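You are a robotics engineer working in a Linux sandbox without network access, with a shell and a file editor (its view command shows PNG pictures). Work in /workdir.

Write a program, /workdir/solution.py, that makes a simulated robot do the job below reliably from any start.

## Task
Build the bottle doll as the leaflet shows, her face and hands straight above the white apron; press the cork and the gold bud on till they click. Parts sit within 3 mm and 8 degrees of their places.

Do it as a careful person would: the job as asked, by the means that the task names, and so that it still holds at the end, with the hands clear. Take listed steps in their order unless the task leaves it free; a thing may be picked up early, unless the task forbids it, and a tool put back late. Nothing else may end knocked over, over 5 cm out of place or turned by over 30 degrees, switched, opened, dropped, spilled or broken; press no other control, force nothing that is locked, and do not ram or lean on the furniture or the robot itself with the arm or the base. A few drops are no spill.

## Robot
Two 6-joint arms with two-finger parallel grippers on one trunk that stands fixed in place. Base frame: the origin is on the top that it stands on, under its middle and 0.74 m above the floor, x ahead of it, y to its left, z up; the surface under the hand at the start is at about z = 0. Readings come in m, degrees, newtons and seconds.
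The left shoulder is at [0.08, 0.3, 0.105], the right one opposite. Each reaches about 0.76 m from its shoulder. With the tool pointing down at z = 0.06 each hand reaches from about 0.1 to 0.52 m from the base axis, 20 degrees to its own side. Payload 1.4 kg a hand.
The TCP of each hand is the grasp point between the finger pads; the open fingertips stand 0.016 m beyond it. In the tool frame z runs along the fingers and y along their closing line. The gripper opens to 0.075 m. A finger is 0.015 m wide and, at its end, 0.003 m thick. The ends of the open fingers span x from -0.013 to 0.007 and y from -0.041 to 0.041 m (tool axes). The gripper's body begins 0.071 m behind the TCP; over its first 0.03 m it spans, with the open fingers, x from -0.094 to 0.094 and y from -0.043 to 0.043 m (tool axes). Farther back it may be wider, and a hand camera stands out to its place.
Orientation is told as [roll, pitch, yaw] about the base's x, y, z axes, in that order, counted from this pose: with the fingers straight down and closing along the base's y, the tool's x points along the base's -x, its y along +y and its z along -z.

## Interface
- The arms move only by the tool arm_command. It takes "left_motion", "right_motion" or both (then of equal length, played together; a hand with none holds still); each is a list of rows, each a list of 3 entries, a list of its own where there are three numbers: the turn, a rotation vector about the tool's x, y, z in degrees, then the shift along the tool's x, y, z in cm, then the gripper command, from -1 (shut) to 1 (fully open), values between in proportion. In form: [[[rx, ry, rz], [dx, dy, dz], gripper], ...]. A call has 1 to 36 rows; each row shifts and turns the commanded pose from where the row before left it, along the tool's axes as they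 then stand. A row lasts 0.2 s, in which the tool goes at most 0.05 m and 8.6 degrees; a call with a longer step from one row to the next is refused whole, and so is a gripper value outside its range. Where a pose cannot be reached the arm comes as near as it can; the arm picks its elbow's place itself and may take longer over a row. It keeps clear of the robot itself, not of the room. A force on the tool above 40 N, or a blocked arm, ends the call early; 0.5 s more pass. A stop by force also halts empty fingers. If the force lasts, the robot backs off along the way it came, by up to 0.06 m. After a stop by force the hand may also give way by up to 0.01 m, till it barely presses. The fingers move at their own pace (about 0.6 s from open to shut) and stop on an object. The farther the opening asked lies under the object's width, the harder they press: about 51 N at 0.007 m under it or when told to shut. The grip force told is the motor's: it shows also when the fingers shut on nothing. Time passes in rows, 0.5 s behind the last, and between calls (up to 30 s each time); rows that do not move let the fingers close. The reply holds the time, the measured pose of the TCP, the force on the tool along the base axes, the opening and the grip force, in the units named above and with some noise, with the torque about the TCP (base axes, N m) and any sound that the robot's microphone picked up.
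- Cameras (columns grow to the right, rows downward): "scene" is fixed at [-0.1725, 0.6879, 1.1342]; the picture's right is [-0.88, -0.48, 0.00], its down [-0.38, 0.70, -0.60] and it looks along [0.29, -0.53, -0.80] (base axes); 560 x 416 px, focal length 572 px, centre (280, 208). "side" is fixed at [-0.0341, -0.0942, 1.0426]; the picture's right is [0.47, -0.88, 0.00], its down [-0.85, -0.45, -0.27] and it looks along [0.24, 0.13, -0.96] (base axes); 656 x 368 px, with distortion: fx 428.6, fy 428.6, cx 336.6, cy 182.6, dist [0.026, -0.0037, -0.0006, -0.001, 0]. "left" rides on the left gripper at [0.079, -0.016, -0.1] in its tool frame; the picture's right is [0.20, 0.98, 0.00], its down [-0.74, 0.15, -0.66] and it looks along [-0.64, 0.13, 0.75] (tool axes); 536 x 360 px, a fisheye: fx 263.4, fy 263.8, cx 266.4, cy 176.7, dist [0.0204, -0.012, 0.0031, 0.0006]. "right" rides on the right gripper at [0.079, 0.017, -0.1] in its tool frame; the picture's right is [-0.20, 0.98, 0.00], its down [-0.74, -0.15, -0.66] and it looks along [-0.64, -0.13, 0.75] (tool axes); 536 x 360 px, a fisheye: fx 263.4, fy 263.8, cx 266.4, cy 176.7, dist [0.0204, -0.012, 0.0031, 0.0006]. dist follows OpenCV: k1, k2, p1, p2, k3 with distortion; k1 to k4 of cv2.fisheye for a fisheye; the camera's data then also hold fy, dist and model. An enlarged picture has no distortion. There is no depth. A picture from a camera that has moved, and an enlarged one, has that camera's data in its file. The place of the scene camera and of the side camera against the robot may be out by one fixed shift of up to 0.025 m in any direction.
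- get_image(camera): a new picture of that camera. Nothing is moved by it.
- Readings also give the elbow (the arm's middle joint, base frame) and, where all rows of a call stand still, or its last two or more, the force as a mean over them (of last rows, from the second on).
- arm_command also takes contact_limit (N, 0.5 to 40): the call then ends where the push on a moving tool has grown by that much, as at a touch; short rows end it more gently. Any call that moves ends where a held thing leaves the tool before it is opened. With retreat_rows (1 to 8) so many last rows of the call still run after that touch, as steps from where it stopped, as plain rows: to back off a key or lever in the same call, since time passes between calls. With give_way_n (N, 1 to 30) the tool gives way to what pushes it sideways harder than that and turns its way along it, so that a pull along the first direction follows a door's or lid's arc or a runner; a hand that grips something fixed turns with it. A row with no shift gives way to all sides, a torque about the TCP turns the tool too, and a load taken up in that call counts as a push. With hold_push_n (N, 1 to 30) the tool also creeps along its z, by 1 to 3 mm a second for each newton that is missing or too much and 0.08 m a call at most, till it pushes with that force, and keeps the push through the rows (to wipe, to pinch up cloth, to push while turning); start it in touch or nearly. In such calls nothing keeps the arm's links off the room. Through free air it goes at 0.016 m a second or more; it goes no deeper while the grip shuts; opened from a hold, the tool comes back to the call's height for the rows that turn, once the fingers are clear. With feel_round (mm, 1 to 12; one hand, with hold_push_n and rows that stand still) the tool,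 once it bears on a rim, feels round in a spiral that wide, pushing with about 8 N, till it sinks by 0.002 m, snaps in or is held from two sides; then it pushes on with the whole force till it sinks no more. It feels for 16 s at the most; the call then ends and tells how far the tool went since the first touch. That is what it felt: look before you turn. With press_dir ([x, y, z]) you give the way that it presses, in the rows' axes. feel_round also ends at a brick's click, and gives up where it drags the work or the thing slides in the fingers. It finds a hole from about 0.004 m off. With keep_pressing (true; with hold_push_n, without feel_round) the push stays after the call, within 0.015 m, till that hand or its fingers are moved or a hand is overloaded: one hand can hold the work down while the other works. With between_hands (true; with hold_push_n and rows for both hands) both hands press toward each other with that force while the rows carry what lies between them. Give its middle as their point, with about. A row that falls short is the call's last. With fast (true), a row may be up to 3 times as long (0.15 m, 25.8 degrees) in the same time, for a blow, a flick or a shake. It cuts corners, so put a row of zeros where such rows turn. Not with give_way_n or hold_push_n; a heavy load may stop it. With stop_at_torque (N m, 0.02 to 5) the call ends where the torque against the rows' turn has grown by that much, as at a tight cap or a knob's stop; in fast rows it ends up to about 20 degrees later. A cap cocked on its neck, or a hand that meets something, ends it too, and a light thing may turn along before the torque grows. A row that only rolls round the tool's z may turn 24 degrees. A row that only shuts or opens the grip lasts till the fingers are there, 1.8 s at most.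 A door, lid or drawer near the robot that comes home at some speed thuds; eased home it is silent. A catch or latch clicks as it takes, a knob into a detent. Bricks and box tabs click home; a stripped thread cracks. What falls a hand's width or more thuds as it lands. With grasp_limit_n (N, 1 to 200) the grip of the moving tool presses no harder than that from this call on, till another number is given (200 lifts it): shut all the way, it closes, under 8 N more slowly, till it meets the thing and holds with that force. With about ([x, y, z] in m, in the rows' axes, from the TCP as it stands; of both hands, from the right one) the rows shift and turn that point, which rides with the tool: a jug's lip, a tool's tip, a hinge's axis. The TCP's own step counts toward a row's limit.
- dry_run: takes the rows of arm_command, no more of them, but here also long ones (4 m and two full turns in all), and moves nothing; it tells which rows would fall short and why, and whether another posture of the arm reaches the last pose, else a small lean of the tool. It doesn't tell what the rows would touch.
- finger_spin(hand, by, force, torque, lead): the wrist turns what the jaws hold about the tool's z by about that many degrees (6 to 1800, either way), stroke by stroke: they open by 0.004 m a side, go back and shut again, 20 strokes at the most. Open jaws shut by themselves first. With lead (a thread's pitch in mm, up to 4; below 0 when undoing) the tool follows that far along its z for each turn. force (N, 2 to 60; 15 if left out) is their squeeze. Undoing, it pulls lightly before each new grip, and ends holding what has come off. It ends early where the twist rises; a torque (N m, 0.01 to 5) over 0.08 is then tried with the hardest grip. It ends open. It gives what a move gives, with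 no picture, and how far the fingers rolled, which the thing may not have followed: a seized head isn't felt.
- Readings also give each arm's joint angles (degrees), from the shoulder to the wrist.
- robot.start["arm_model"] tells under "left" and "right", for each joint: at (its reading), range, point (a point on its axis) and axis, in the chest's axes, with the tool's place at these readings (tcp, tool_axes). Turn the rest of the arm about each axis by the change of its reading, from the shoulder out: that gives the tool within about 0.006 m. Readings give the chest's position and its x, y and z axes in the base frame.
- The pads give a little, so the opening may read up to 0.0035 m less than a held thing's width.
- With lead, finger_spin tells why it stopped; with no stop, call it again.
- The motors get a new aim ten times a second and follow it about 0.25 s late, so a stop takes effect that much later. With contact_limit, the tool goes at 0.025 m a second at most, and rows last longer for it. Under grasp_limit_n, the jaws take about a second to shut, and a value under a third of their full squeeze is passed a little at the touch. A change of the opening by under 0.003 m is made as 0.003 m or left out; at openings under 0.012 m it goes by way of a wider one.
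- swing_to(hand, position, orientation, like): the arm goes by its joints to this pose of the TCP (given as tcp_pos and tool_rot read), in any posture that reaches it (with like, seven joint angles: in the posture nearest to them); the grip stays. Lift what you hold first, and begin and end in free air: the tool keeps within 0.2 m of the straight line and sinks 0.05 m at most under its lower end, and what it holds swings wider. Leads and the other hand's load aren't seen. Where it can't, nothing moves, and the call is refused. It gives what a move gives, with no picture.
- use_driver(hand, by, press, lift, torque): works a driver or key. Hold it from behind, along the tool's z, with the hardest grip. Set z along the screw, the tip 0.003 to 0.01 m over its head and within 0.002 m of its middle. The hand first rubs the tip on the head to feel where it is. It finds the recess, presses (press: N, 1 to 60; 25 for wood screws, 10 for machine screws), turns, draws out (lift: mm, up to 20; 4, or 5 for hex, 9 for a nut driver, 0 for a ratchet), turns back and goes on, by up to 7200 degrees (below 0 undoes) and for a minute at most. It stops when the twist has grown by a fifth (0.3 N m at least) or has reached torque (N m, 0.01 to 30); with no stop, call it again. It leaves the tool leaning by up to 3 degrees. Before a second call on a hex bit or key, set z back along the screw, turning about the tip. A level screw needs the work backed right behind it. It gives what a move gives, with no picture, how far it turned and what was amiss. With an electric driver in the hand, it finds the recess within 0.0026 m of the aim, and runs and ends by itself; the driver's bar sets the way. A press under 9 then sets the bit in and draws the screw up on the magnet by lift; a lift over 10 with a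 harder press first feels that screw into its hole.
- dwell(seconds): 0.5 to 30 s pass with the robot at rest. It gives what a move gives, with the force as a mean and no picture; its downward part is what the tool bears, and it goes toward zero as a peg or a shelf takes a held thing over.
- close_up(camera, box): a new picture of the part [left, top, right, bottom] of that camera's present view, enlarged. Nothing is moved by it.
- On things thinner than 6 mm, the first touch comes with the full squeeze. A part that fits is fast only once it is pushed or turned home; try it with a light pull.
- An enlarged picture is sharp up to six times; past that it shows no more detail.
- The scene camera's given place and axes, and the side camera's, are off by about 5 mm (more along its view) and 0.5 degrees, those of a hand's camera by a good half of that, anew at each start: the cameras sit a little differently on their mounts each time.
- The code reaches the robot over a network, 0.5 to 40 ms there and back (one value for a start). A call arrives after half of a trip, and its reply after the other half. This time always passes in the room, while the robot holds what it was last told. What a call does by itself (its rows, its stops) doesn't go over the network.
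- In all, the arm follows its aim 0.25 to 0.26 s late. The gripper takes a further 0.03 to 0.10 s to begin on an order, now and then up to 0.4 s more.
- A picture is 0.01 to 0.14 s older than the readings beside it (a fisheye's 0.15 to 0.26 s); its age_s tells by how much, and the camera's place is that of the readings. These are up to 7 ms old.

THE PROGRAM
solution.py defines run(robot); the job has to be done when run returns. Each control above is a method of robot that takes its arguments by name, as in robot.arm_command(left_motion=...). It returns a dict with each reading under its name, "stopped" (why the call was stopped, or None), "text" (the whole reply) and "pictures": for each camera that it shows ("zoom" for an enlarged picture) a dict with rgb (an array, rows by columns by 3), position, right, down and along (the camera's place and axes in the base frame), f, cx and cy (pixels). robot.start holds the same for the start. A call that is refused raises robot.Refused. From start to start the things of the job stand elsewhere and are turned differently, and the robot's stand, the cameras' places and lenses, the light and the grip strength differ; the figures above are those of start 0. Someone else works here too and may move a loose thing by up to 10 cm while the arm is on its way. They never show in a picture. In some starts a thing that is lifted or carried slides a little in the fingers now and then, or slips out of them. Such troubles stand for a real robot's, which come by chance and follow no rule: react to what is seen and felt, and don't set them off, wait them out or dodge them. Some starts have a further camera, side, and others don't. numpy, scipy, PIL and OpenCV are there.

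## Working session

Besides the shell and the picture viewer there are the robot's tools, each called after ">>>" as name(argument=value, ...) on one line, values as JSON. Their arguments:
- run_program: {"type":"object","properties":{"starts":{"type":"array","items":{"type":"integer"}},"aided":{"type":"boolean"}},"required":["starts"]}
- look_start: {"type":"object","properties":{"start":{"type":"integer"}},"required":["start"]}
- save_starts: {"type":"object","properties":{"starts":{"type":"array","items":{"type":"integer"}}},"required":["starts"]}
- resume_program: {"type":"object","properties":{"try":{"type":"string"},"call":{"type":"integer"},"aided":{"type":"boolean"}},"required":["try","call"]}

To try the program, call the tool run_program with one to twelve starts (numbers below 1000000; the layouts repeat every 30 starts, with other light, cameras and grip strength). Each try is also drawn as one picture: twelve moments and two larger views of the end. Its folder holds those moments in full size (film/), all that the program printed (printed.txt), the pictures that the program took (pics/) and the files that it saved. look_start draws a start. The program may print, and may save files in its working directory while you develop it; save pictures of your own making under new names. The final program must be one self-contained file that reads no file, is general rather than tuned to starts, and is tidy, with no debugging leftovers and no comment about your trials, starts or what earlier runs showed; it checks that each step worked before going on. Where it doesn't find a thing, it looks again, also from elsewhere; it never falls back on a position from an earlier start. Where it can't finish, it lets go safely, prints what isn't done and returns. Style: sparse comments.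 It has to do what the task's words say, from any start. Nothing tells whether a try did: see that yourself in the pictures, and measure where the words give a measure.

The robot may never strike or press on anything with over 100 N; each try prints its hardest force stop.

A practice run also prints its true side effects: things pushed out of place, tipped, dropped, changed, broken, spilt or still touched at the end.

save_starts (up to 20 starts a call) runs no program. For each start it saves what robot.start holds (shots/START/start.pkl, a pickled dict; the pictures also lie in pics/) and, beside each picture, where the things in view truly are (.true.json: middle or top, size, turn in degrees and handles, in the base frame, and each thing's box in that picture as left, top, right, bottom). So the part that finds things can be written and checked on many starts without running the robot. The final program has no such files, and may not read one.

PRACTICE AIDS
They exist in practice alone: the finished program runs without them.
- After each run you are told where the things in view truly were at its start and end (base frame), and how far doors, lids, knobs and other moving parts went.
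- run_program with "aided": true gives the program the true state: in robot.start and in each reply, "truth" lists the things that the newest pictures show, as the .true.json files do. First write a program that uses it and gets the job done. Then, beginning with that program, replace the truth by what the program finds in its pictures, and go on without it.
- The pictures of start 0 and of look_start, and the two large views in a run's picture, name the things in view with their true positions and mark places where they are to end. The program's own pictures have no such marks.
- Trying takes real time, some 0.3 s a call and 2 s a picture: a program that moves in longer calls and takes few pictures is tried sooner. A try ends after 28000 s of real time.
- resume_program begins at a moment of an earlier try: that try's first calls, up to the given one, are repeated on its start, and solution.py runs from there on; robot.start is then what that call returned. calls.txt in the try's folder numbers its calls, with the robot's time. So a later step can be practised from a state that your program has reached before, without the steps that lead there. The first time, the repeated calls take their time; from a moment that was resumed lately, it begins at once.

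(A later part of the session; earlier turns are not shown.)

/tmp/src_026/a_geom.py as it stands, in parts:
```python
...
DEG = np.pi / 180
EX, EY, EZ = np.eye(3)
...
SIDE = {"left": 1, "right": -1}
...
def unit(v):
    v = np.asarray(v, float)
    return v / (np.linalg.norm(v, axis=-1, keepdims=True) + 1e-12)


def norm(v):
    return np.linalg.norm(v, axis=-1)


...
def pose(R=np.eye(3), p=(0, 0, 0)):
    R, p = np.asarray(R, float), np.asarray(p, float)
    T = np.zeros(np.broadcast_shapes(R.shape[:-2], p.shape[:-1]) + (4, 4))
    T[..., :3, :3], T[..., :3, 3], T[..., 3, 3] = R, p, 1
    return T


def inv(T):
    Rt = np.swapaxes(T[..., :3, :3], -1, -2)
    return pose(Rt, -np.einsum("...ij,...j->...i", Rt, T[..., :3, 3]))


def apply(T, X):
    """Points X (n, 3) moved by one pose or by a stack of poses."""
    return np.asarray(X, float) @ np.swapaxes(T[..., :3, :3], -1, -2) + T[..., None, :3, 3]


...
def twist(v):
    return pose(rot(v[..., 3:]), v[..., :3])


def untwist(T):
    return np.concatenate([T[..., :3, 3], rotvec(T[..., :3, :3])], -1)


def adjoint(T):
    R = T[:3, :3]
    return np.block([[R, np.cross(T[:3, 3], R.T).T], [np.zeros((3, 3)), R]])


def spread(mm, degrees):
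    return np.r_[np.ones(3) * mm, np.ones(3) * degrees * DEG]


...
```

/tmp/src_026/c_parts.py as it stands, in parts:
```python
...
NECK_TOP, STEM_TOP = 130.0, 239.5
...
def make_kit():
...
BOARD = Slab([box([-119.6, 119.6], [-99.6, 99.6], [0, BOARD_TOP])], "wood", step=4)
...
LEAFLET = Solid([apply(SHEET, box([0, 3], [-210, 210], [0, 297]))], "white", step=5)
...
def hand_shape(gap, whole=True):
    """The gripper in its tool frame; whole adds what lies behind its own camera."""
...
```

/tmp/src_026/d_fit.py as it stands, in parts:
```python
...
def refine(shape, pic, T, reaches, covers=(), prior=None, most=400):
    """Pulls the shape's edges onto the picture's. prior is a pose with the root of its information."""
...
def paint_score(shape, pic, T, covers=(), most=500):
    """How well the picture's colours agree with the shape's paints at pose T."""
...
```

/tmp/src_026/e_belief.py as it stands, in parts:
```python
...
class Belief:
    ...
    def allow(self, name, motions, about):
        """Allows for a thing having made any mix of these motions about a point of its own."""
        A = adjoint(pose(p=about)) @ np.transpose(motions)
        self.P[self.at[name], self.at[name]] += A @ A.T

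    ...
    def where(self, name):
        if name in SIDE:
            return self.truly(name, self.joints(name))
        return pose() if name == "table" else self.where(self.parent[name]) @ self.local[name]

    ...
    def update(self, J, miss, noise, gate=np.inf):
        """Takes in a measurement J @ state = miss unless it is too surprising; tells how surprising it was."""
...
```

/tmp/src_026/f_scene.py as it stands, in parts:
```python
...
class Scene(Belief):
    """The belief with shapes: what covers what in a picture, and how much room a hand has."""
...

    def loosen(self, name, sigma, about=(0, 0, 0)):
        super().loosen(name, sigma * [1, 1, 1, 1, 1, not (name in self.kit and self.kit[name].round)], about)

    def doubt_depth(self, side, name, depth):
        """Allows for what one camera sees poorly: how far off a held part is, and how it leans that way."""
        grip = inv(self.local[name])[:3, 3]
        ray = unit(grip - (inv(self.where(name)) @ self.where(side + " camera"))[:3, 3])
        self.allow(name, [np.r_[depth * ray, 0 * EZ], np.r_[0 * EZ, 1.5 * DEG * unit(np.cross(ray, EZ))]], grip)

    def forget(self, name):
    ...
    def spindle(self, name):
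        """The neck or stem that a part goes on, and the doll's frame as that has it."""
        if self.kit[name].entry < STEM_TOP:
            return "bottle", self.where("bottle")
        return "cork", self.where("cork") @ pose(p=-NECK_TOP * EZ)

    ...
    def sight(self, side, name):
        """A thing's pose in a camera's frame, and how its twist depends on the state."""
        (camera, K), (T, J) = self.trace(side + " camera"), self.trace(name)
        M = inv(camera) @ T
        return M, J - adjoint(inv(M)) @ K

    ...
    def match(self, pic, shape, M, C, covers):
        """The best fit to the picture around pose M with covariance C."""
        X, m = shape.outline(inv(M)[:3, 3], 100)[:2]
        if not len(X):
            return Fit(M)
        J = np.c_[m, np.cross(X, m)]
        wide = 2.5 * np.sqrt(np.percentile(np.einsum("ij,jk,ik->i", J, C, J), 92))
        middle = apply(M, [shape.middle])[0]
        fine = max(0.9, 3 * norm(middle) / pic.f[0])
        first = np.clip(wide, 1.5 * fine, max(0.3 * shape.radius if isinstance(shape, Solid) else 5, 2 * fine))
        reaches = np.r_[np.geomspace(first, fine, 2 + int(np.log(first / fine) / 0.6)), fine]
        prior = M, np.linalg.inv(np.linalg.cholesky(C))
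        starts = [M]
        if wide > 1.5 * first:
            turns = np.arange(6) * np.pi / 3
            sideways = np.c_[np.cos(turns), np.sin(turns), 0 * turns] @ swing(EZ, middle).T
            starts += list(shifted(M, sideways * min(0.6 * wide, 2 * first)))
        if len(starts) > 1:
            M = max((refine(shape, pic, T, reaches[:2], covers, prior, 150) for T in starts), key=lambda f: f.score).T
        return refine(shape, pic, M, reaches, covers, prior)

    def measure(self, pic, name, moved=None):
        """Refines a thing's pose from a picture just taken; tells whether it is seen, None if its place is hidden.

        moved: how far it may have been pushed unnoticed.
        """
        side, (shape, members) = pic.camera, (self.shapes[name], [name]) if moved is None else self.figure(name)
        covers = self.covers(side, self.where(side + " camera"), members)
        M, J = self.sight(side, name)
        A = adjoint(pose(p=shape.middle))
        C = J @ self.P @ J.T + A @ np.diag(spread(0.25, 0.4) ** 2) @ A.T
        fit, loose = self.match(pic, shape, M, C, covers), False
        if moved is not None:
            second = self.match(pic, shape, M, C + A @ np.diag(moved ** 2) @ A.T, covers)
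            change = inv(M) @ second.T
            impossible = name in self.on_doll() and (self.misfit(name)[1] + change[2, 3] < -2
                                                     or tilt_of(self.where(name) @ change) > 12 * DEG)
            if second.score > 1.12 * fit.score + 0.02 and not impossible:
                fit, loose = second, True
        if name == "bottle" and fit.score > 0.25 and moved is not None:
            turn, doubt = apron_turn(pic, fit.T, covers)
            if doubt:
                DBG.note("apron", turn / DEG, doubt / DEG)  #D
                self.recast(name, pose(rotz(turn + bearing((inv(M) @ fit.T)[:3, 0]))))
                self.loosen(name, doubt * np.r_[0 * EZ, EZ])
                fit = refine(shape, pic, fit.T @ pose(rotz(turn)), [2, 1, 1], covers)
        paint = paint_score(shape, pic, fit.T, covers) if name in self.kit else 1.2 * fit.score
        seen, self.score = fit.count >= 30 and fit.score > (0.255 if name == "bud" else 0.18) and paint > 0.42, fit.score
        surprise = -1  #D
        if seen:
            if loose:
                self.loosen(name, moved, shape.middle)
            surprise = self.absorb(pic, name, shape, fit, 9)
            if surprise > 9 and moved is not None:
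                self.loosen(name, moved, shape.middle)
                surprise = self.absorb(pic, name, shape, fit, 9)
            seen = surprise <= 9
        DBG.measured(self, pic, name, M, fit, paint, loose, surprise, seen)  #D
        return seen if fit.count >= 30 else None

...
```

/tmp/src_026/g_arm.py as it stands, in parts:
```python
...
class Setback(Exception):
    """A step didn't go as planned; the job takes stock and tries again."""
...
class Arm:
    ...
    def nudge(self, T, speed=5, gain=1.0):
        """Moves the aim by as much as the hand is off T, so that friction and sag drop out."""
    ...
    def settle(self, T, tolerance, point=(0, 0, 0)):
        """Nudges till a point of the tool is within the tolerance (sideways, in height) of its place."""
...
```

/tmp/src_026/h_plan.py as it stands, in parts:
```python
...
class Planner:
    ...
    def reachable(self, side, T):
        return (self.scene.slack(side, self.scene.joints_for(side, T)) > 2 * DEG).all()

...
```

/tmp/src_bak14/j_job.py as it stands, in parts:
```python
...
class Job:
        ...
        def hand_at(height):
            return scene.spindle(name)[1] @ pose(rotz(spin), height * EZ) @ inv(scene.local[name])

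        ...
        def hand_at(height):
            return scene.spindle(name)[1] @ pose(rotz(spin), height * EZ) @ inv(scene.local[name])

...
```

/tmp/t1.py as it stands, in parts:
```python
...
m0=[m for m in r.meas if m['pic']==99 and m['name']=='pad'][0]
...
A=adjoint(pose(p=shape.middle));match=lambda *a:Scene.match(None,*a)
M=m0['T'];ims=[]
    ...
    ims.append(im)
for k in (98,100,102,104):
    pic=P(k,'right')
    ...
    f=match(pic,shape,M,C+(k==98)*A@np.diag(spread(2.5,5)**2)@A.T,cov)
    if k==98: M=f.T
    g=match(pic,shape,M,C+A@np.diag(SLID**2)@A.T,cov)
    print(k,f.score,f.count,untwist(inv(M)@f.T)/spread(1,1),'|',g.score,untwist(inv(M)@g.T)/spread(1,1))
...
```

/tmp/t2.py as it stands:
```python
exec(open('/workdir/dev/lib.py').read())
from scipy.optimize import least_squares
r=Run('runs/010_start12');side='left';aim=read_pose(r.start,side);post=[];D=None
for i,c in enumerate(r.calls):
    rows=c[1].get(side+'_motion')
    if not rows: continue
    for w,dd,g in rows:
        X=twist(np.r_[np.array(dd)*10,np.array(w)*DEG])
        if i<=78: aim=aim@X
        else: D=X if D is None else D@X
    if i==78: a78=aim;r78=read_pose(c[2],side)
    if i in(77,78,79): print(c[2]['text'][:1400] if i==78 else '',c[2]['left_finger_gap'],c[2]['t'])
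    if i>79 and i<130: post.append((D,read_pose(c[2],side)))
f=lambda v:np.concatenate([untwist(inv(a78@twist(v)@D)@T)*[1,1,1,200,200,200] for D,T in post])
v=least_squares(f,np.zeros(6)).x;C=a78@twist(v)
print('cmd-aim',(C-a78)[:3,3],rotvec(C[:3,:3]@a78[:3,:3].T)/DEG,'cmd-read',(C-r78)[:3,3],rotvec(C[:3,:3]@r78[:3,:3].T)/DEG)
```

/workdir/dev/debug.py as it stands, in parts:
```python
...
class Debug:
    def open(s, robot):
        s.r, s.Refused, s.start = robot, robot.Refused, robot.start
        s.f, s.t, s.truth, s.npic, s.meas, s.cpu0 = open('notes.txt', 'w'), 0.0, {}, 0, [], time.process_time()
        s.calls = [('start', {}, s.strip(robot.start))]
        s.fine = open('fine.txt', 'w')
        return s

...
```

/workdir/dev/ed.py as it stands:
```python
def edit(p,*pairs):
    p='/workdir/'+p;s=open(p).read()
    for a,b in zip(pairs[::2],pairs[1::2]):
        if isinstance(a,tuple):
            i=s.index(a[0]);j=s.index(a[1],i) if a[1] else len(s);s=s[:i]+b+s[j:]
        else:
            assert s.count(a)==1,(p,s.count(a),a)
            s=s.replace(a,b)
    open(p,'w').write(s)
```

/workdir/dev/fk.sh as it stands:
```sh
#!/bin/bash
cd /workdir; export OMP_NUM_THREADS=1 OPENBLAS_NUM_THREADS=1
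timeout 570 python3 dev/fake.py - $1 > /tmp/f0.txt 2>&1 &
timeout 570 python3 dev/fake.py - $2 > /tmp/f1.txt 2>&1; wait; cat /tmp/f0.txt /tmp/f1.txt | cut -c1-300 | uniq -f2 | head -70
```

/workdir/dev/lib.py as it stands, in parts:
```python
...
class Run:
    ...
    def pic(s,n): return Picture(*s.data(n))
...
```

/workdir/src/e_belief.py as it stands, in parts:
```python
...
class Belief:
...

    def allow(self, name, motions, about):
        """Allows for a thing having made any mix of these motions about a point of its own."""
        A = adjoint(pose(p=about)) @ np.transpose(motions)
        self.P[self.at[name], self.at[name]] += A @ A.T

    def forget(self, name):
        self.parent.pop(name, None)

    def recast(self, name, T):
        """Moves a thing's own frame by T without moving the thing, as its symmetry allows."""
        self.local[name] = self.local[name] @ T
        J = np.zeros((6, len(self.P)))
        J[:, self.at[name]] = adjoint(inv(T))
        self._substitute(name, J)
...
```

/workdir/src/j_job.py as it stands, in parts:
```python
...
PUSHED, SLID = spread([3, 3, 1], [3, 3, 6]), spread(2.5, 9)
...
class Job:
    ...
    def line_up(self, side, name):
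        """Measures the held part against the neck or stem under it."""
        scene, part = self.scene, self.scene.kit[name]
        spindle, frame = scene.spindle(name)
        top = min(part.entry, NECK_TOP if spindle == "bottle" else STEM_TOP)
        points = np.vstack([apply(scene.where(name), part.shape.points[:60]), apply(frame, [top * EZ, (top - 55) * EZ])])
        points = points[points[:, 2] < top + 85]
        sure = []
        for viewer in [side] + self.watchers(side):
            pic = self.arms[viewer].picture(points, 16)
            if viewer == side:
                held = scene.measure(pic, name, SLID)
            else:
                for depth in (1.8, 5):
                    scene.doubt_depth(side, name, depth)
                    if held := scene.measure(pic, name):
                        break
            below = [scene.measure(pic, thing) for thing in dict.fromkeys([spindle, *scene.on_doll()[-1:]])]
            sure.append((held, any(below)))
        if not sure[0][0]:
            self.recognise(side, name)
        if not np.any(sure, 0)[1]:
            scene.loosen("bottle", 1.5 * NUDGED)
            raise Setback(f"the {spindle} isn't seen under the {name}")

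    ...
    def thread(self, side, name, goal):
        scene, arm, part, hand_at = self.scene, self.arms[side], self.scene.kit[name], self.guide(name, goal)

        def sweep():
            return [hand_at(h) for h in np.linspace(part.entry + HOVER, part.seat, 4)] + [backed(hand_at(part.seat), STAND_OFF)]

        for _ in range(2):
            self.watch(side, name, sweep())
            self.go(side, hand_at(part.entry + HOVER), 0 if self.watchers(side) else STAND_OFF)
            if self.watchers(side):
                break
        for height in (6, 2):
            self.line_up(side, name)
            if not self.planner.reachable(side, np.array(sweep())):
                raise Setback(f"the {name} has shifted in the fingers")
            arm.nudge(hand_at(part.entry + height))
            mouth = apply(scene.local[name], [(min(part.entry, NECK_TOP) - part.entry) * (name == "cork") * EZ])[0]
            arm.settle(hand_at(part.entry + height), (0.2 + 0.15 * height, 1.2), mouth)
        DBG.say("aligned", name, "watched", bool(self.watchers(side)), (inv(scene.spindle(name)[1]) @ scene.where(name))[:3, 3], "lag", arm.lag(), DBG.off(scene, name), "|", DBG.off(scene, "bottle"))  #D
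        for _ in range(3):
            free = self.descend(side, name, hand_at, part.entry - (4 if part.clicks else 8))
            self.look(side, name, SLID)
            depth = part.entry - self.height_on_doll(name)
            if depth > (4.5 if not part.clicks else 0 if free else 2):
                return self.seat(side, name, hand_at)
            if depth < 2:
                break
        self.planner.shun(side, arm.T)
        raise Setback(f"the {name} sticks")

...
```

View /tmp/a.png

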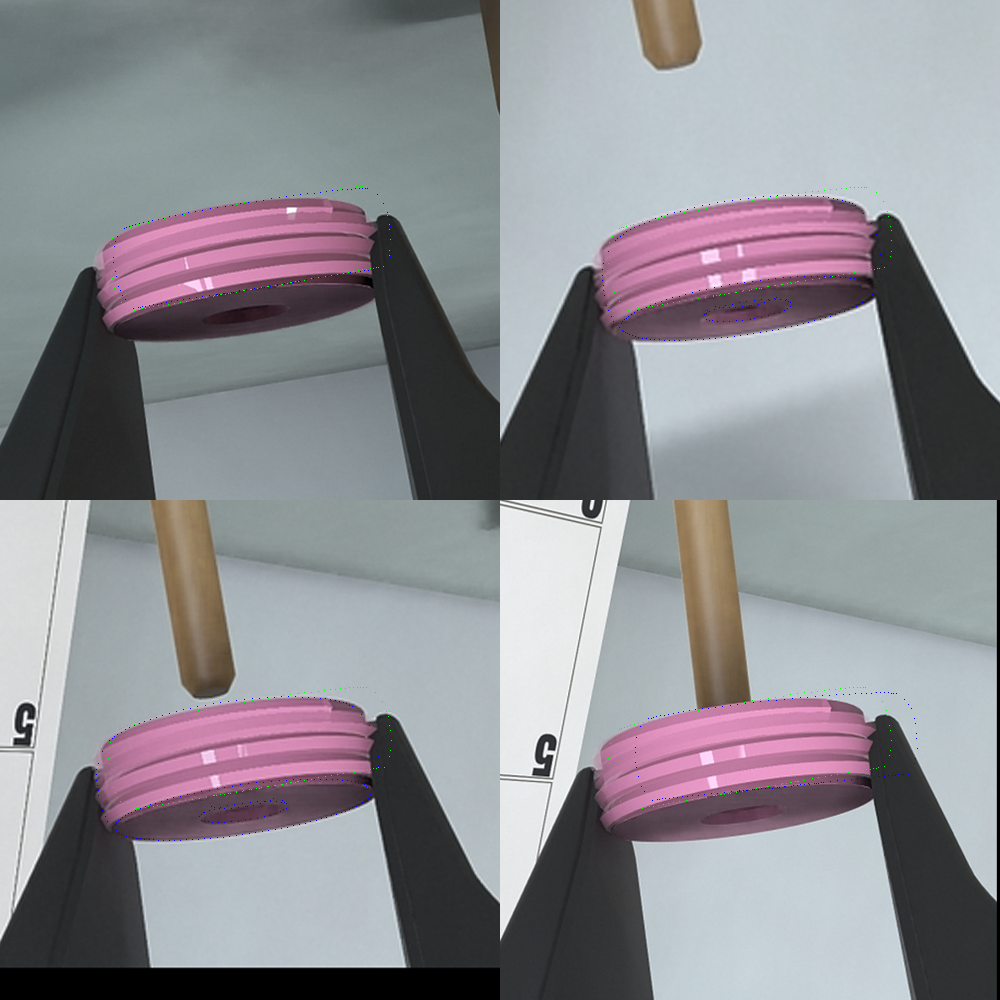

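```bash
cd /workdir; python3 - <<'EOF'
s=open('/tmp/t1.py').read()
s=s.replace("for k in (98,100,102,104):","M=M@twist(A@(spread(1,1)*np.array([1,-1.5,2.4,0,-12,0])))\nfor k in (98,100,102,104):")
s=s.replace("    if k==98: M=f.T\n","    if k==98: M=f.T;print('in hand',untwist(inv(hand)@M@pose(p=shape.middle))/spread(1,1),untwist(inv(hand)@m0['T']@pose(p=shape.middle))/spread(1,1))\n")
open('/tmp/t2.py','w').write(s)
EOF
python3 /tmp/t2.py
```

```text
in hand [   2.97   -0.45   14.7     0.35 -135.15    0.08] [   4.33   -0.14   13.76    0.18 -134.95   -0.5 ]
98 0.5005943679685121 169 [-0.  0.  0.  0.  0.  0.] | 0.4140242415794086 [ 1.71 -2.89 -2.77 -0.97 11.13  0.02]
[[ 0.54  0.53  0.58  0.53  0.53  0.57  0.54  0.58  0.55  0.55  0.58  0.57  0.57  0.57  0.56  0.59  0.58  0.55  0.58  0.56  0.57  0.56  0.57  0.6   0.53]
 [ 0.43  0.38  0.45  0.44  0.44  0.42  0.47  0.44  0.44  0.42  0.45  0.42  0.43  0.45  0.45  0.43  0.44  0.44  0.45  0.37  0.43  0.42  0.45  0.43  0.45]
 [ 3.39 10.26  3.56  3.4   3.4   4.24 13.17  3.47  3.68  4.18  3.56  4.18  3.56  3.76  3.66  3.31  5.21  3.48  5.19  9.74  4.07  4.21  3.7   4.09  5.26]
 [11.11  3.94 10.99 11.11 11.1  11.3   7.86 11.09 10.94 11.23 11.02 11.28 11.05 10.98 10.97 11.09 11.3  11.08 11.52  3.44 11.09 11.26 11.   11.23 11.4 ]]
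100 0.6031393573753648 170 [-0.35  0.07  0.12  0.1   0.33 -0.  ] | 0.5238860748549355 [ 3.96 -0.31 -0.79 -0.61 -1.31  0.  ]
[[ 0.6   0.57  0.61  0.59  0.6   0.6   0.59  0.6   0.6   0.59  0.61  0.54  0.6   0.6   0.59  0.61  0.61  0.61  0.6   0.6   0.6   0.61  0.6   0.61  0.59]
 [ 0.52  0.52  0.53  0.52  0.52  0.52  0.52  0.53  0.52  0.52  0.52  0.53  0.49  0.52  0.52  0.52  0.53  0.53  0.52  0.53  0.53  0.52  0.53  0.53  0.53]
 [ 4.32  4.02  3.98  4.06  4.01  4.29  3.96  3.83  4.46  4.07  4.02  3.79  3.68  4.17  3.94  3.99  3.82  3.76  3.89  3.78  4.24  4.29  3.8   3.91  3.82]
 [ 1.51  1.43  1.42  1.48  1.49  1.51  1.46  1.42  1.56  1.45  1.43  1.41 10.62  1.49  1.45  1.46  1.43  1.41  1.4   1.42  1.52  1.51  1.42  1.42  1.43]]
102 0.5955836611199203 172 [-0.65  0.16  0.19 -0.32  0.52  0.  ] | 0.4572429977336456 [ 1.79 -1.58 -2.74 -0.96 11.07  0.03]
[[ 0.58  0.58  0.61  0.56  0.58  0.6   0.56  0.59  0.59  0.58  0.6   0.59  0.59  0.6   0.58  0.6   0.59  0.59  0.6   0.59  0.59  0.59  0.59  0.61  0.57]
 [ 0.45  0.47  0.5   0.45  0.44  0.5   0.51  0.51  0.45  0.43  0.45  0.45  0.45  0.46  0.51  0.45  0.45  0.46  0.45  0.45  0.46  0.45  0.44  0.45  0.51]
 [ 3.65  3.99  2.13  3.71  4.41  2.39  2.31  2.33  4.8   3.99  4.3   4.74  3.9   4.08  2.07  3.6   3.65  4.01  4.57  3.94  4.09  3.49  4.04  4.69  2.34]
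 [10.72 10.6   0.81 10.7  11.05  0.9   0.87  0.86 11.05 11.2  11.07 11.06 11.04 11.05  0.78 10.69 10.72 11.07 11.17 10.52 10.6  11.   10.72 11.1   0.87]]
104 0.6033325966388533 172 [-0.84  0.18  0.21 -0.34  0.53  0.  ] | 0.4139237489933739 [ 1.6   1.38 -2.74  0.14 10.95 -0.01]
[[ 0.6   0.59  0.61  0.57  0.59  0.6   0.55  0.59  0.59  0.6   0.6   0.59  0.59  0.6   0.59  0.6   0.59  0.59  0.61  0.6   0.59  0.61  0.6   0.62  0.57]
 [ 0.41  0.41  0.41  0.42  0.42  0.41  0.41  0.41  0.4   0.41  0.51  0.4   0.42  0.41  0.41  0.41  0.41  0.52  0.41  0.41  0.41  0.41  0.41  0.42  0.41]
 [ 3.49  4.37  3.43  3.54  4.42  3.8   3.44  3.6   3.43  2.96  0.8   3.37  4.46  3.47  3.43  3.26  3.65  0.83  3.42  3.32  4.38  3.34  3.48  3.46  4.42]
 [10.92 11.04 10.89 10.89 11.03 11.15 10.9  10.84 10.87 11.14  0.32 10.93 11.11 10.92 10.88 11.01 10.86  0.32 10.85 10.96 11.   10.97 10.9  10.83 11.2 ]]
```

View /tmp/a.png

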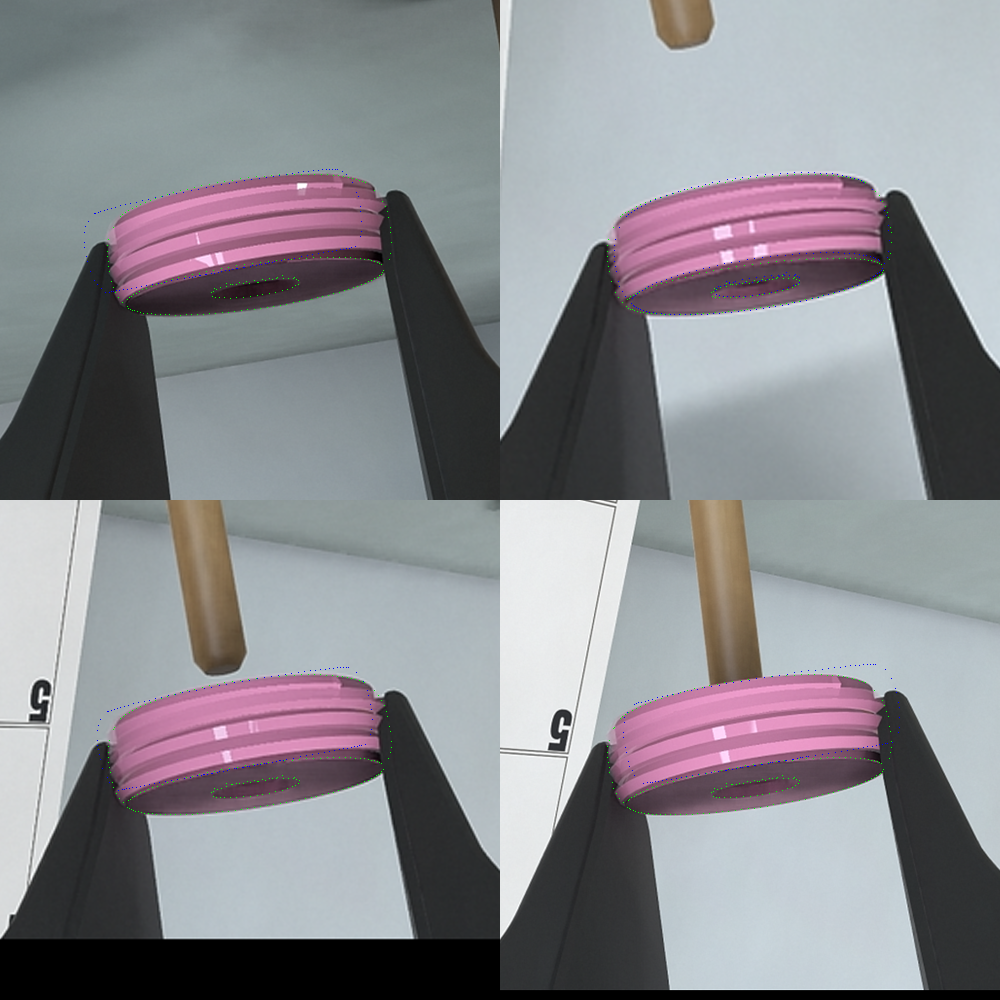

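```bash
cd /workdir; ls -d runs/02[0-7]_* | sed 's/_start.*//' | uniq -c; nproc; cat > /tmp/t3.py <<'EOF'
exec(open('/workdir/dev/lib.py').read())
kit=make_kit();SH={n:p.shape for n,p in kit.items()};SH.update({'left board':BOARD,'right board':BOARD,'leaflet':LEAFLET})
out=[]
for d in sorted(sum((glob.glob('runs/%s_*'%k) for k in sys.argv[2:]),[])):
    if not os.path.exists(d+'/log.pkl'): continue
    r=Run(d);last=None
    for m in r.meas:
        n=m['name']
        if n not in kit or n=='bottle' or n=='cork' and m['parent']=='bottle': continue
        if norm(untwist(inv(m['M'])@m['T'])[:3])<1.5 and norm(untwist(inv(m['M'])@m['T'])[3:])<2*DEG: continue
        if last!=m['pic']: pic=r.pic(m['pic']);pic.gain=m['gain'];last=m['pic']
        shape,M=SH[n],m['M']
        cov=[(SH[k],T) for k,T in m['poses'].items() if k in SH and k!=n]+[(hand_shape(round(m['gap'][s]),s!=m['side']),m['poses'][s]) for s in SIDE]
        A=adjoint(pose(p=shape.middle));C=A@np.diag(spread(1.2,3)**2)@A.T
        fine=max(0.9,3*norm(apply(M,[shape.middle])[0])/pic.f[0])
        f=refine(shape,pic,M,[1.6*fine,fine,fine],cov,(M,np.linalg.inv(np.linalg.cholesky(C))))
        dd=lambda A,B:(norm(untwist(inv(A)@B)[:3]),norm(untwist(inv(A)@B)[3:5])/DEG)
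        out.append((d,m['pic'],n,m['side'],m['parent'],m['seen'],m['score'],f.score,m['count'],f.count,dd(M,m['T']),dd(M,f.T),dd(m['T'],f.T)))
pickle.dump(out,open(sys.argv[1],'wb'))
EOF
export OMP_NUM_THREADS=1 OPENBLAS_NUM_THREADS=1; (timeout 560 python3 /tmp/t3.py /tmp/o1.pkl 023 027 &  timeout 560 python3 /tmp/t3.py /tmp/o2.pkl 021 022; wait); python3 - <<'EOF'
import pickle,numpy as np
o=pickle.load(open('/tmp/o1.pkl','rb'))+pickle.load(open('/tmp/o2.pkl','rb'))
print(len(o))
d=np.array([x[7]-x[6] for x in o]);print(np.percentile(d,[1,10,50,90,99]))
for x in o:
    if x[7]>x[6]+0.04 and (x[12][0]>2 or x[12][1]>3): print(x[0][5:],*x[1:6],'%.2f %.2f'%x[6:8],*x[8:10],np.round(x[10:],1).tolist())
EOF
```

```text
      4 runs/020
     12 runs/021
      1 runs/022
     12 runs/023
     12 runs/024
     12 runs/025
     12 runs/026
      6 runs/027
2
995
[-4.33495952e-01 -9.31830727e-02  2.26470002e-04  1.85687181e-02
  5.13117121e-02]
023_start238 44 sash right left True 0.59 0.63 126 122 [[2.7, 1.7], [2.2, 1.5], [2.4, 1.2]]
027_start323 97 pad right right True 0.44 0.56 107 178 [[12.8, 10.4], [2.0, 0.4], [10.9, 10.6]]
027_start337 35 sash right left True 0.65 0.75 115 105 [[2.6, 1.7], [7.9, 1.6], [5.5, 1.6]]
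021_start182 97 pad right right True 0.38 0.48 101 176 [[4.4, 10.9], [1.8, 0.3], [3.7, 11.2]]
021_start196 33 sash right left True 0.31 0.40 248 203 [[1.6, 1.1], [1.6, 1.2], [2.5, 0.6]]
021_start205 108 pad right right True 0.39 0.52 108 171 [[6.0, 10.8], [3.1, 0.1], [4.7, 10.8]]
021_start208 46 bodice left left True 0.33 0.49 171 210 [[1.9, 6.6], [1.2, 0.5], [1.8, 6.5]]
```

```bash
cd /workdir; cat > /tmp/t4.py <<'EOF'
import pickle,glob,os,numpy as np,collections
st=collections.defaultdict(lambda:[0,0,0,0]);bad=[]
for d in sorted(glob.glob('runs/02[0-37]_*')):
    if not os.path.exists(d+'/log.pkl'): continue
    M=pickle.load(open(d+'/log.pkl','rb'))['meas']
    g=collections.defaultdict(list)
    for m in M:
        if m['parent'] in('left','right') and m['parent']!=m['side'] and m['name']!='fingers': g[m['pic'],m['name']].append(m)
    for (p,n),ms in g.items():
        k=0 if ms[0]['seen'] else 1 if ms[-1]['seen'] else 2 if ms[-1]['count']<30 else 3
        st[n][k]+=1
        if k==3: bad.append((d[5:],p,n,[(round(m['score'],2),m['count'],round(m['paint'],2)) for m in ms]))
for n in st: print(n,st[n])
for b in bad: print(b)
EOF
python3 /tmp/t4.py; for s in 027_start323:97 021_start182:97 021_start205:108; do r=${s%:*}; p=${s#*:}; echo == $r; grep -h "see p.* pad\|aligned pad\|SETBACK the pad" runs/$r/fine.txt | awk -v p=$p '{n=substr($5,2)+0} /aligned|SETB/ || (n>=p && n<p+8)' | cut -c1-150; done
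```

```text
sash [60, 0, 0, 0]
bodice [60, 0, 0, 0]
necklace [60, 0, 0, 0]
cork [64, 0, 0, 0]
head [58, 0, 0, 0]
pad [60, 0, 0, 0]
large pot [58, 0, 0, 0]
small pot [60, 0, 0, 0]
bud [55, 0, 3, 0]
== 027_start323
[336 499s c91]    see p97 r pad sc 0.44 n 107 pt 0.97 LOOSE su 3.9 d 12.8 10.4 off[ 5.2 -1.  -2.4] tilt 10.4/0
[341 507s c92]    see p99 r pad sc 0.63 n 177 pt 0.92 LOOSE su 2.0 d 5.6 10.3 off[ 4.   3.4 -0.4] tilt 10.4/11
[342 507s c92]    see p100 l pad sc 0.63 n 57 pt 0.92 su 1.6 d 4.2 0.5 off[ 1.   0.3 -0.7] tilt 10.4/11
[345 511s c93]    see p101 r pad sc 0.59 n 178 pt 0.91 su 0.8 d 0.7 0.4 off[ 0.7  0.5 -0. ] tilt 0.6/1
[346 511s c93]    see p102 l pad sc 0.62 n 88 pt 0.92 su 0.7 d 0.7 0.2 off[ 0.5  0.3 -0.1] tilt 0.5/1
[352 517s c93] aligned pad watched True [  0.4   0.7 242.4] lag [0.2 2.3 2.1] off[ 0.6 -0.4 -0.6] tilt 0.8/1 | off[ 0.8  1.  -0.1] tilt 0.3/0 dyaw 0.3
[357 521s c94]    see p103 r pad sc 0.60 n 155 pt 0.92 su 0.7 d 0.9 0.6 off[ 1.2  0.6 -0.4] tilt 0.5/1
== 021_start182
[350 517s c112]    see p97 r pad sc 0.38 n 101 pt 0.91 su 4.0 d 4.4 10.9 off[ 0.2 -1.6 -1.7] tilt 9.6/1
[355 526s c113]    see p99 r pad sc 0.60 n 175 pt 0.91 LOOSE su 1.3 d 2.0 9.6 off[ 5.1  1.5 -0.4] tilt 9.1/9
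[356 526s c113]    see p100 l pad sc 0.58 n 75 pt 0.92 su 2.3 d 3.6 0.2 off[ 1.9 -0.9 -0.4] tilt 8.7/9
[358 528s c113]    see p101 r pad sc 0.58 n 178 pt 0.90 su 1.4 d 2.1 0.7 off[ 2.4 -0.6 -0.7] tilt 0.8/1
[359 528s c114]    see p102 l pad sc 0.54 n 94 pt 0.89 su 0.5 d 0.8 0.5 off[ 2.6  0.2 -0.8] tilt 0.8/1
[365 534s c114] aligned pad watched True [  0.7  -0.5 239.5] lag [ 0.6 -0.3  2.1] off[ 2.4 -0.  -0.5] tilt 1.1/1 | off[ 3.8 -0.5  0. ] tilt 0.2/0 dyaw
[369 538s c114]    see p103 r pad sc 0.58 n 134 pt 0.93 su 1.2 d 1.6 0.7 off[ 3.3 -0.6  0.2] tilt 0.6/1
== 021_start205
[389 596s c124]    see p108 r pad sc 0.39 n 108 pt 0.88 su 4.6 d 6.0 10.8 off[ 0.5  0.9 -1.1] tilt 9.5/0
[394 605s c126]    see p110 r pad sc 0.60 n 171 pt 0.86 LOOSE su 1.7 d 3.5 9.7 off[ 0.7  0.8 -0.4] tilt 9.6/9
[395 605s c126]    see p111 l pad sc 0.58 n 75 pt 0.90 su 1.2 d 2.9 0.3 off[-0.9 -1.1 -0.6] tilt 9.3/9
[398 609s c127]    see p112 r pad sc 0.53 n 174 pt 0.82 su 1.1 d 1.5 0.5 off[-1.  -0.6 -0.2] tilt 0.7/1
[399 609s c127]    see p113 l pad sc 0.49 n 87 pt 0.93 su 0.7 d 0.7 0.7 off[-0.7 -0.1 -0.4] tilt 0.7/1
[400 611s c128] aligned pad watched True [ -0.2  -0.3 241.1] lag [-2.2 -0.1  0.9] off[-0.2 -0.5  0.2] tilt 0.8/1 | off[-0.  -1.5 -0.1] tilt 0.2/0 dyaw
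[405 615s c128]    see p114 r pad sc 0.55 n 161 pt 0.85 su 1.1 d 1.4 0.5 off[-0.3 -1.   0. ] tilt 0.6/1
```

```bash
cd /workdir; python3 - <<'EOF'
exec(open('/workdir/dev/ed.py').read())
edit('src/f_scene.py',
'''        return refine(shape, pic, M, reaches, covers, prior)

''','''        fit = refine(shape, pic, M, reaches, covers, prior)
        close = refine(shape, pic, prior[0], reaches[-3:], covers, prior) if len(reaches) > 3 else fit
        return close if close.score > fit.score + 0.03 and close.count >= 30 else fit

''')
EOF
cat > /tmp/t5.py <<'EOF'
exec(open('/workdir/dev/lib.py').read())
kit=make_kit();SH={n:p.shape for n,p in kit.items()};SH.update({'left board':BOARD,'right board':BOARD,'leaflet':LEAFLET})
out=[];match=lambda *a:Scene.match(None,*a)
for d in sorted(sum((glob.glob('runs/%s_*'%k) for k in sys.argv[2:]),[])):
    r=Run(d);t0=time.time()
    for k,m in enumerate(r.meas):
        n=m['name']
        if not(m['parent'] in SIDE and m['parent']!=m['side'] and n in kit and m['seen']): continue
        pic=r.pic(m['pic']);pic.gain=m['gain']
        shape,M0=SH[n],m['T']
        cov=[(SH[k],T) for k,T in m['poses'].items() if k in SH and k!=n]+[(hand_shape(round(m['gap'][s]),s!=m['side']),m['poses'][s]) for s in SIDE]
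        H=inv(M0)@m['poses'][m['parent']];grip=H[:3,3];ray=unit(grip-apply(H,[[79,0,-100]])[0])
        A=adjoint(pose(p=shape.middle));C=A@np.diag(spread(0.8,0.7)**2)@A.T
        v=np.r_[ray,0*EZ]
        for s in (0,-10,-5,5,10):
            M=M0@pose(p=s*ray);res=[]
            for dep in (1.8,5.5):
                f=match(pic,shape,M,C+np.outer(v,v)*dep**2,cov)
                e=apply(f.T,[shape.middle])[0]-apply(M0,[shape.middle])[0];u=unit(M0[:3,3]);e=norm(e-u*(e@u))
                res+=[f.score,f.count,paint_score(shape,pic,f.T,cov),e]
            out.append((d,m['pic'],n,s,*res))
    pickle.dump(out,open(sys.argv[1],'wb'))
EOF
export OMP_NUM_THREADS=1 OPENBLAS_NUM_THREADS=1; (timeout 280 python3 /tmp/t5.py /tmp/o1.pkl 023 &  timeout 280 python3 /tmp/t5.py /tmp/o2.pkl 027 021; wait); cat > /tmp/t6.py <<'EOF'
import pickle,numpy as np
o=pickle.load(open('/tmp/o1.pkl','rb'))+pickle.load(open('/tmp/o2.pkl','rb'))
for n in dict.fromkeys(x[2] for x in o):
    line=n.ljust(10)
    for s in (0,5,10):
        X=np.array([x[4:] for x in o if x[2]==n and abs(x[3])==s])
        seen=lambda k:(X[:,k]>(0.255 if n=='bud' else .18))&(X[:,k+1]>=30)&(X[:,k+2]>.42)
        old=np.where(seen(0),X[:,3],np.where(seen(4),X[:,7],np.nan))
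        loose=X[:,4]>1.12*X[:,0]+.02
        new=np.where(loose,np.where(seen(4),X[:,7],np.nan),np.where(seen(0),X[:,3],np.nan))
        line+=f' | s{s} n{len(X)} old bad {(old>1.5).sum()} un {np.isnan(old).sum()} new bad {(new>1.5).sum()} un {np.isnan(new).sum()} L{loose.sum()}'
    print(line)
EOF
python3 /tmp/t6.py
```

```text
sash       | s0 n24 old bad 4 un 0 new bad 4 un 0 L0 | s5 n48 old bad 19 un 0 new bad 13 un 0 L6 | s10 n48 old bad 31 un 0 new bad 13 un 0 L42
bodice     | s0 n24 old bad 0 un 0 new bad 0 un 0 L0 | s5 n48 old bad 0 un 0 new bad 0 un 0 L0 | s10 n48 old bad 20 un 0 new bad 0 un 0 L48
necklace   | s0 n24 old bad 0 un 0 new bad 0 un 0 L1 | s5 n48 old bad 15 un 0 new bad 0 un 0 L30 | s10 n48 old bad 18 un 1 new bad 0 un 1 L47
cork       | s0 n24 old bad 0 un 0 new bad 0 un 0 L0 | s5 n48 old bad 0 un 0 new bad 0 un 0 L0 | s10 n48 old bad 25 un 0 new bad 0 un 0 L47
head       | s0 n22 old bad 0 un 0 new bad 0 un 0 L0 | s5 n44 old bad 0 un 0 new bad 0 un 0 L0 | s10 n44 old bad 6 un 0 new bad 0 un 0 L38
pad        | s0 n24 old bad 2 un 0 new bad 2 un 0 L1 | s5 n48 old bad 9 un 0 new bad 8 un 0 L7 | s10 n48 old bad 14 un 0 new bad 7 un 0 L39
large pot  | s0 n22 old bad 0 un 0 new bad 0 un 0 L0 | s5 n44 old bad 5 un 0 new bad 1 un 0 L5 | s10 n44 old bad 10 un 2 new bad 4 un 2 L26
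small pot  | s0 n24 old bad 0 un 0 new bad 0 un 0 L0 | s5 n48 old bad 5 un 0 new bad 1 un 0 L7 | s10 n48 old bad 7 un 1 new bad 1 un 1 L38
bud        | s0 n22 old bad 0 un 2 new bad 0 un 2 L0 | s5 n44 old bad 0 un 4 new bad 0 un 4 L1 | s10 n44 old bad 2 un 3 new bad 0 un 4 L44
```

```bash
cd /workdir; python3 - <<'EOF'
exec(open('/workdir/dev/ed.py').read())
edit('src/f_scene.py',
'''    def loosen(self, name, sigma, about=(0, 0, 0)):
        super().loosen(name, sigma * [1, 1, 1, 1, 1, not (name in self.kit and self.kit[name].round)], about)

    def doubt_depth(self, side, name, depth):
        """Allows for what one camera sees poorly: how far off a held part is, and how it leans that way."""
        grip = inv(self.local[name])[:3, 3]
        ray = unit(grip - (inv(self.where(name)) @ self.where(side + " camera"))[:3, 3])
        self.allow(name, [np.r_[depth * ray, 0 * EZ], np.r_[0 * EZ, 1.5 * DEG * unit(np.cross(ray, EZ))]], grip)
''','''    def allow(self, name, motions, about):
        super().allow(name, np.multiply(motions, [1, 1, 1, 1, 1, not (name in self.kit and self.kit[name].round)]), about)

    def doubt_depth(self, side, name):
        """Allows for what one camera sees poorly: how far off a held part is, and how it leans that way.

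        Gives a unit motion along that camera's line of sight.
        """
        grip = inv(self.local[name])[:3, 3]
        ray = unit(grip - (inv(self.where(name)) @ self.where(side + " camera"))[:3, 3])
        self.allow(name, [np.r_[1.8 * ray, 0 * EZ], np.r_[0 * EZ, 1.5 * DEG * unit(np.cross(ray, EZ))]], grip)
        return np.r_[ray, 0 * EZ][None]
''',
'''        moved: how far it may have been pushed unnoticed.
''','''        moved: how far it may have been pushed unnoticed, as a spread or as rows of motions.
''',
'''            second = self.match(pic, shape, M, C + A @ np.diag(moved ** 2) @ A.T, covers)
''','''            moved = np.diag(moved) if moved.ndim == 1 else moved
            second = self.match(pic, shape, M, C + A @ moved.T @ moved @ A.T, covers)
''',
'''            if loose:
                self.loosen(name, moved, shape.middle)
''','''            if loose:
                self.allow(name, moved, shape.middle)
''',
'''                self.loosen(name, moved, shape.middle)
                surprise =''','''                self.allow(name, moved, shape.middle)
                surprise =''')
edit('src/j_job.py',
'''            if viewer == side:
                held = scene.measure(pic, name, SLID)
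            else:
                for depth in (1.8, 5):
                    scene.doubt_depth(side, name, depth)
                    if held := scene.measure(pic, name):
                        break
''','''            held = scene.measure(pic, name, SLID if viewer == side else 5.2 * scene.doubt_depth(side, name))
''',
'''        for height in (6, 2):
            self.line_up(side, name)
            if not self.planner.reachable(side, np.array(sweep())):
                raise Setback(f"the {name} has shifted in the fingers")
            arm.nudge(hand_at(part.entry + height))
            mouth = apply(scene.local[name], [(min(part.entry, NECK_TOP) - part.entry) * (name == "cork") * EZ])[0]
            arm.settle(hand_at(part.entry + height), (0.2 + 0.15 * height, 1.2), mouth)
''','''        for tolerance in (0, 2.5, 3, np.inf):
            self.line_up(side, name)
            if not self.planner.reachable(side, np.array(sweep())):
                raise Setback(f"the {name} has shifted in the fingers")
            mouth = apply(scene.local[name], [(min(part.entry, NECK_TOP) - part.entry) * (name == "cork") * EZ])
            lined_up = norm(apply(inv(scene.spindle(name)[1]) @ arm.T, mouth)[0, :2]) < tolerance
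            height = 2 if lined_up else 6
            arm.nudge(hand_at(part.entry + height))
            arm.settle(hand_at(part.entry + height), (0.2 + 0.15 * height, 1.2), mouth[0])
            if lined_up:
                break
''')
EOF
grep -n "doubt_depth\|\.allow(" src/*.py; python3 dev/build.py dev; bash dev/fk.sh 3,11 17,24
```

```text
src/e_belief.py:49:        self.allow(name, np.diag(sigma), about)
src/f_scene.py:50:        super().allow(name, np.multiply(motions, [1, 1, 1, 1, 1, not (name in self.kit and self.kit[name].round)]), about)
src/f_scene.py:52:    def doubt_depth(self, side, name):
src/f_scene.py:59:        self.allow(name, [np.r_[1.8 * ray, 0 * EZ], np.r_[0 * EZ, 1.5 * DEG * unit(np.cross(ray, EZ))]], grip)
src/f_scene.py:258:                self.allow(name, moved, shape.middle)
src/f_scene.py:261:                self.allow(name, moved, shape.middle)
src/j_job.py:329:            held = scene.measure(pic, name, SLID if viewer == side else 5.2 * scene.doubt_depth(side, name))
2784 lines
The cork has clicked home.
3 56s 637s 392 rmin 116 [310.  -0.] t0, sd, t0, sd, sash 1.14, bodic 1.13, neckl 1.44, cork 1.84, lean30 dq7, head 1.07, pad 1.97, large 1.03, small 1.54, bud 3.17, lean38 dq12
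The cork has clicked home.
11 52s 629s 392 rmin 127 [310.  -0.] t0, sd, sash 1.07, bodic 1.19, neckl 1.43, cork 1.84, lean30 dq7, head None [ 385. -232.] T0, t0, sd, head 1.03, pad 1.49, large 1.08, small 1.29, bud 3.17, lean38 dq12
The cork has clicked home.
17 61s 641s 395 rmin 125 [300.  30.] t0, sd, sash 1.05, bodic 1.17, neckl 1.43, cork 1.82, lean30 dq7, head 1.06, pad 1.74, large 0.83, small None [405. -63.] T113, t67, sd, small 0.82, bud 3.09, lean38 dq12
The cork has clicked home.
24 49s 611s 372 rmin 144 [310.4   0.3] t0, sd, sash 1.06, bodic 1.14, neckl 1.43, cork 1.84, lean30 dq7, head 1.03, pad 1.14, large 1.37, small 1.14, bud 3.04, lean38 dq12
```

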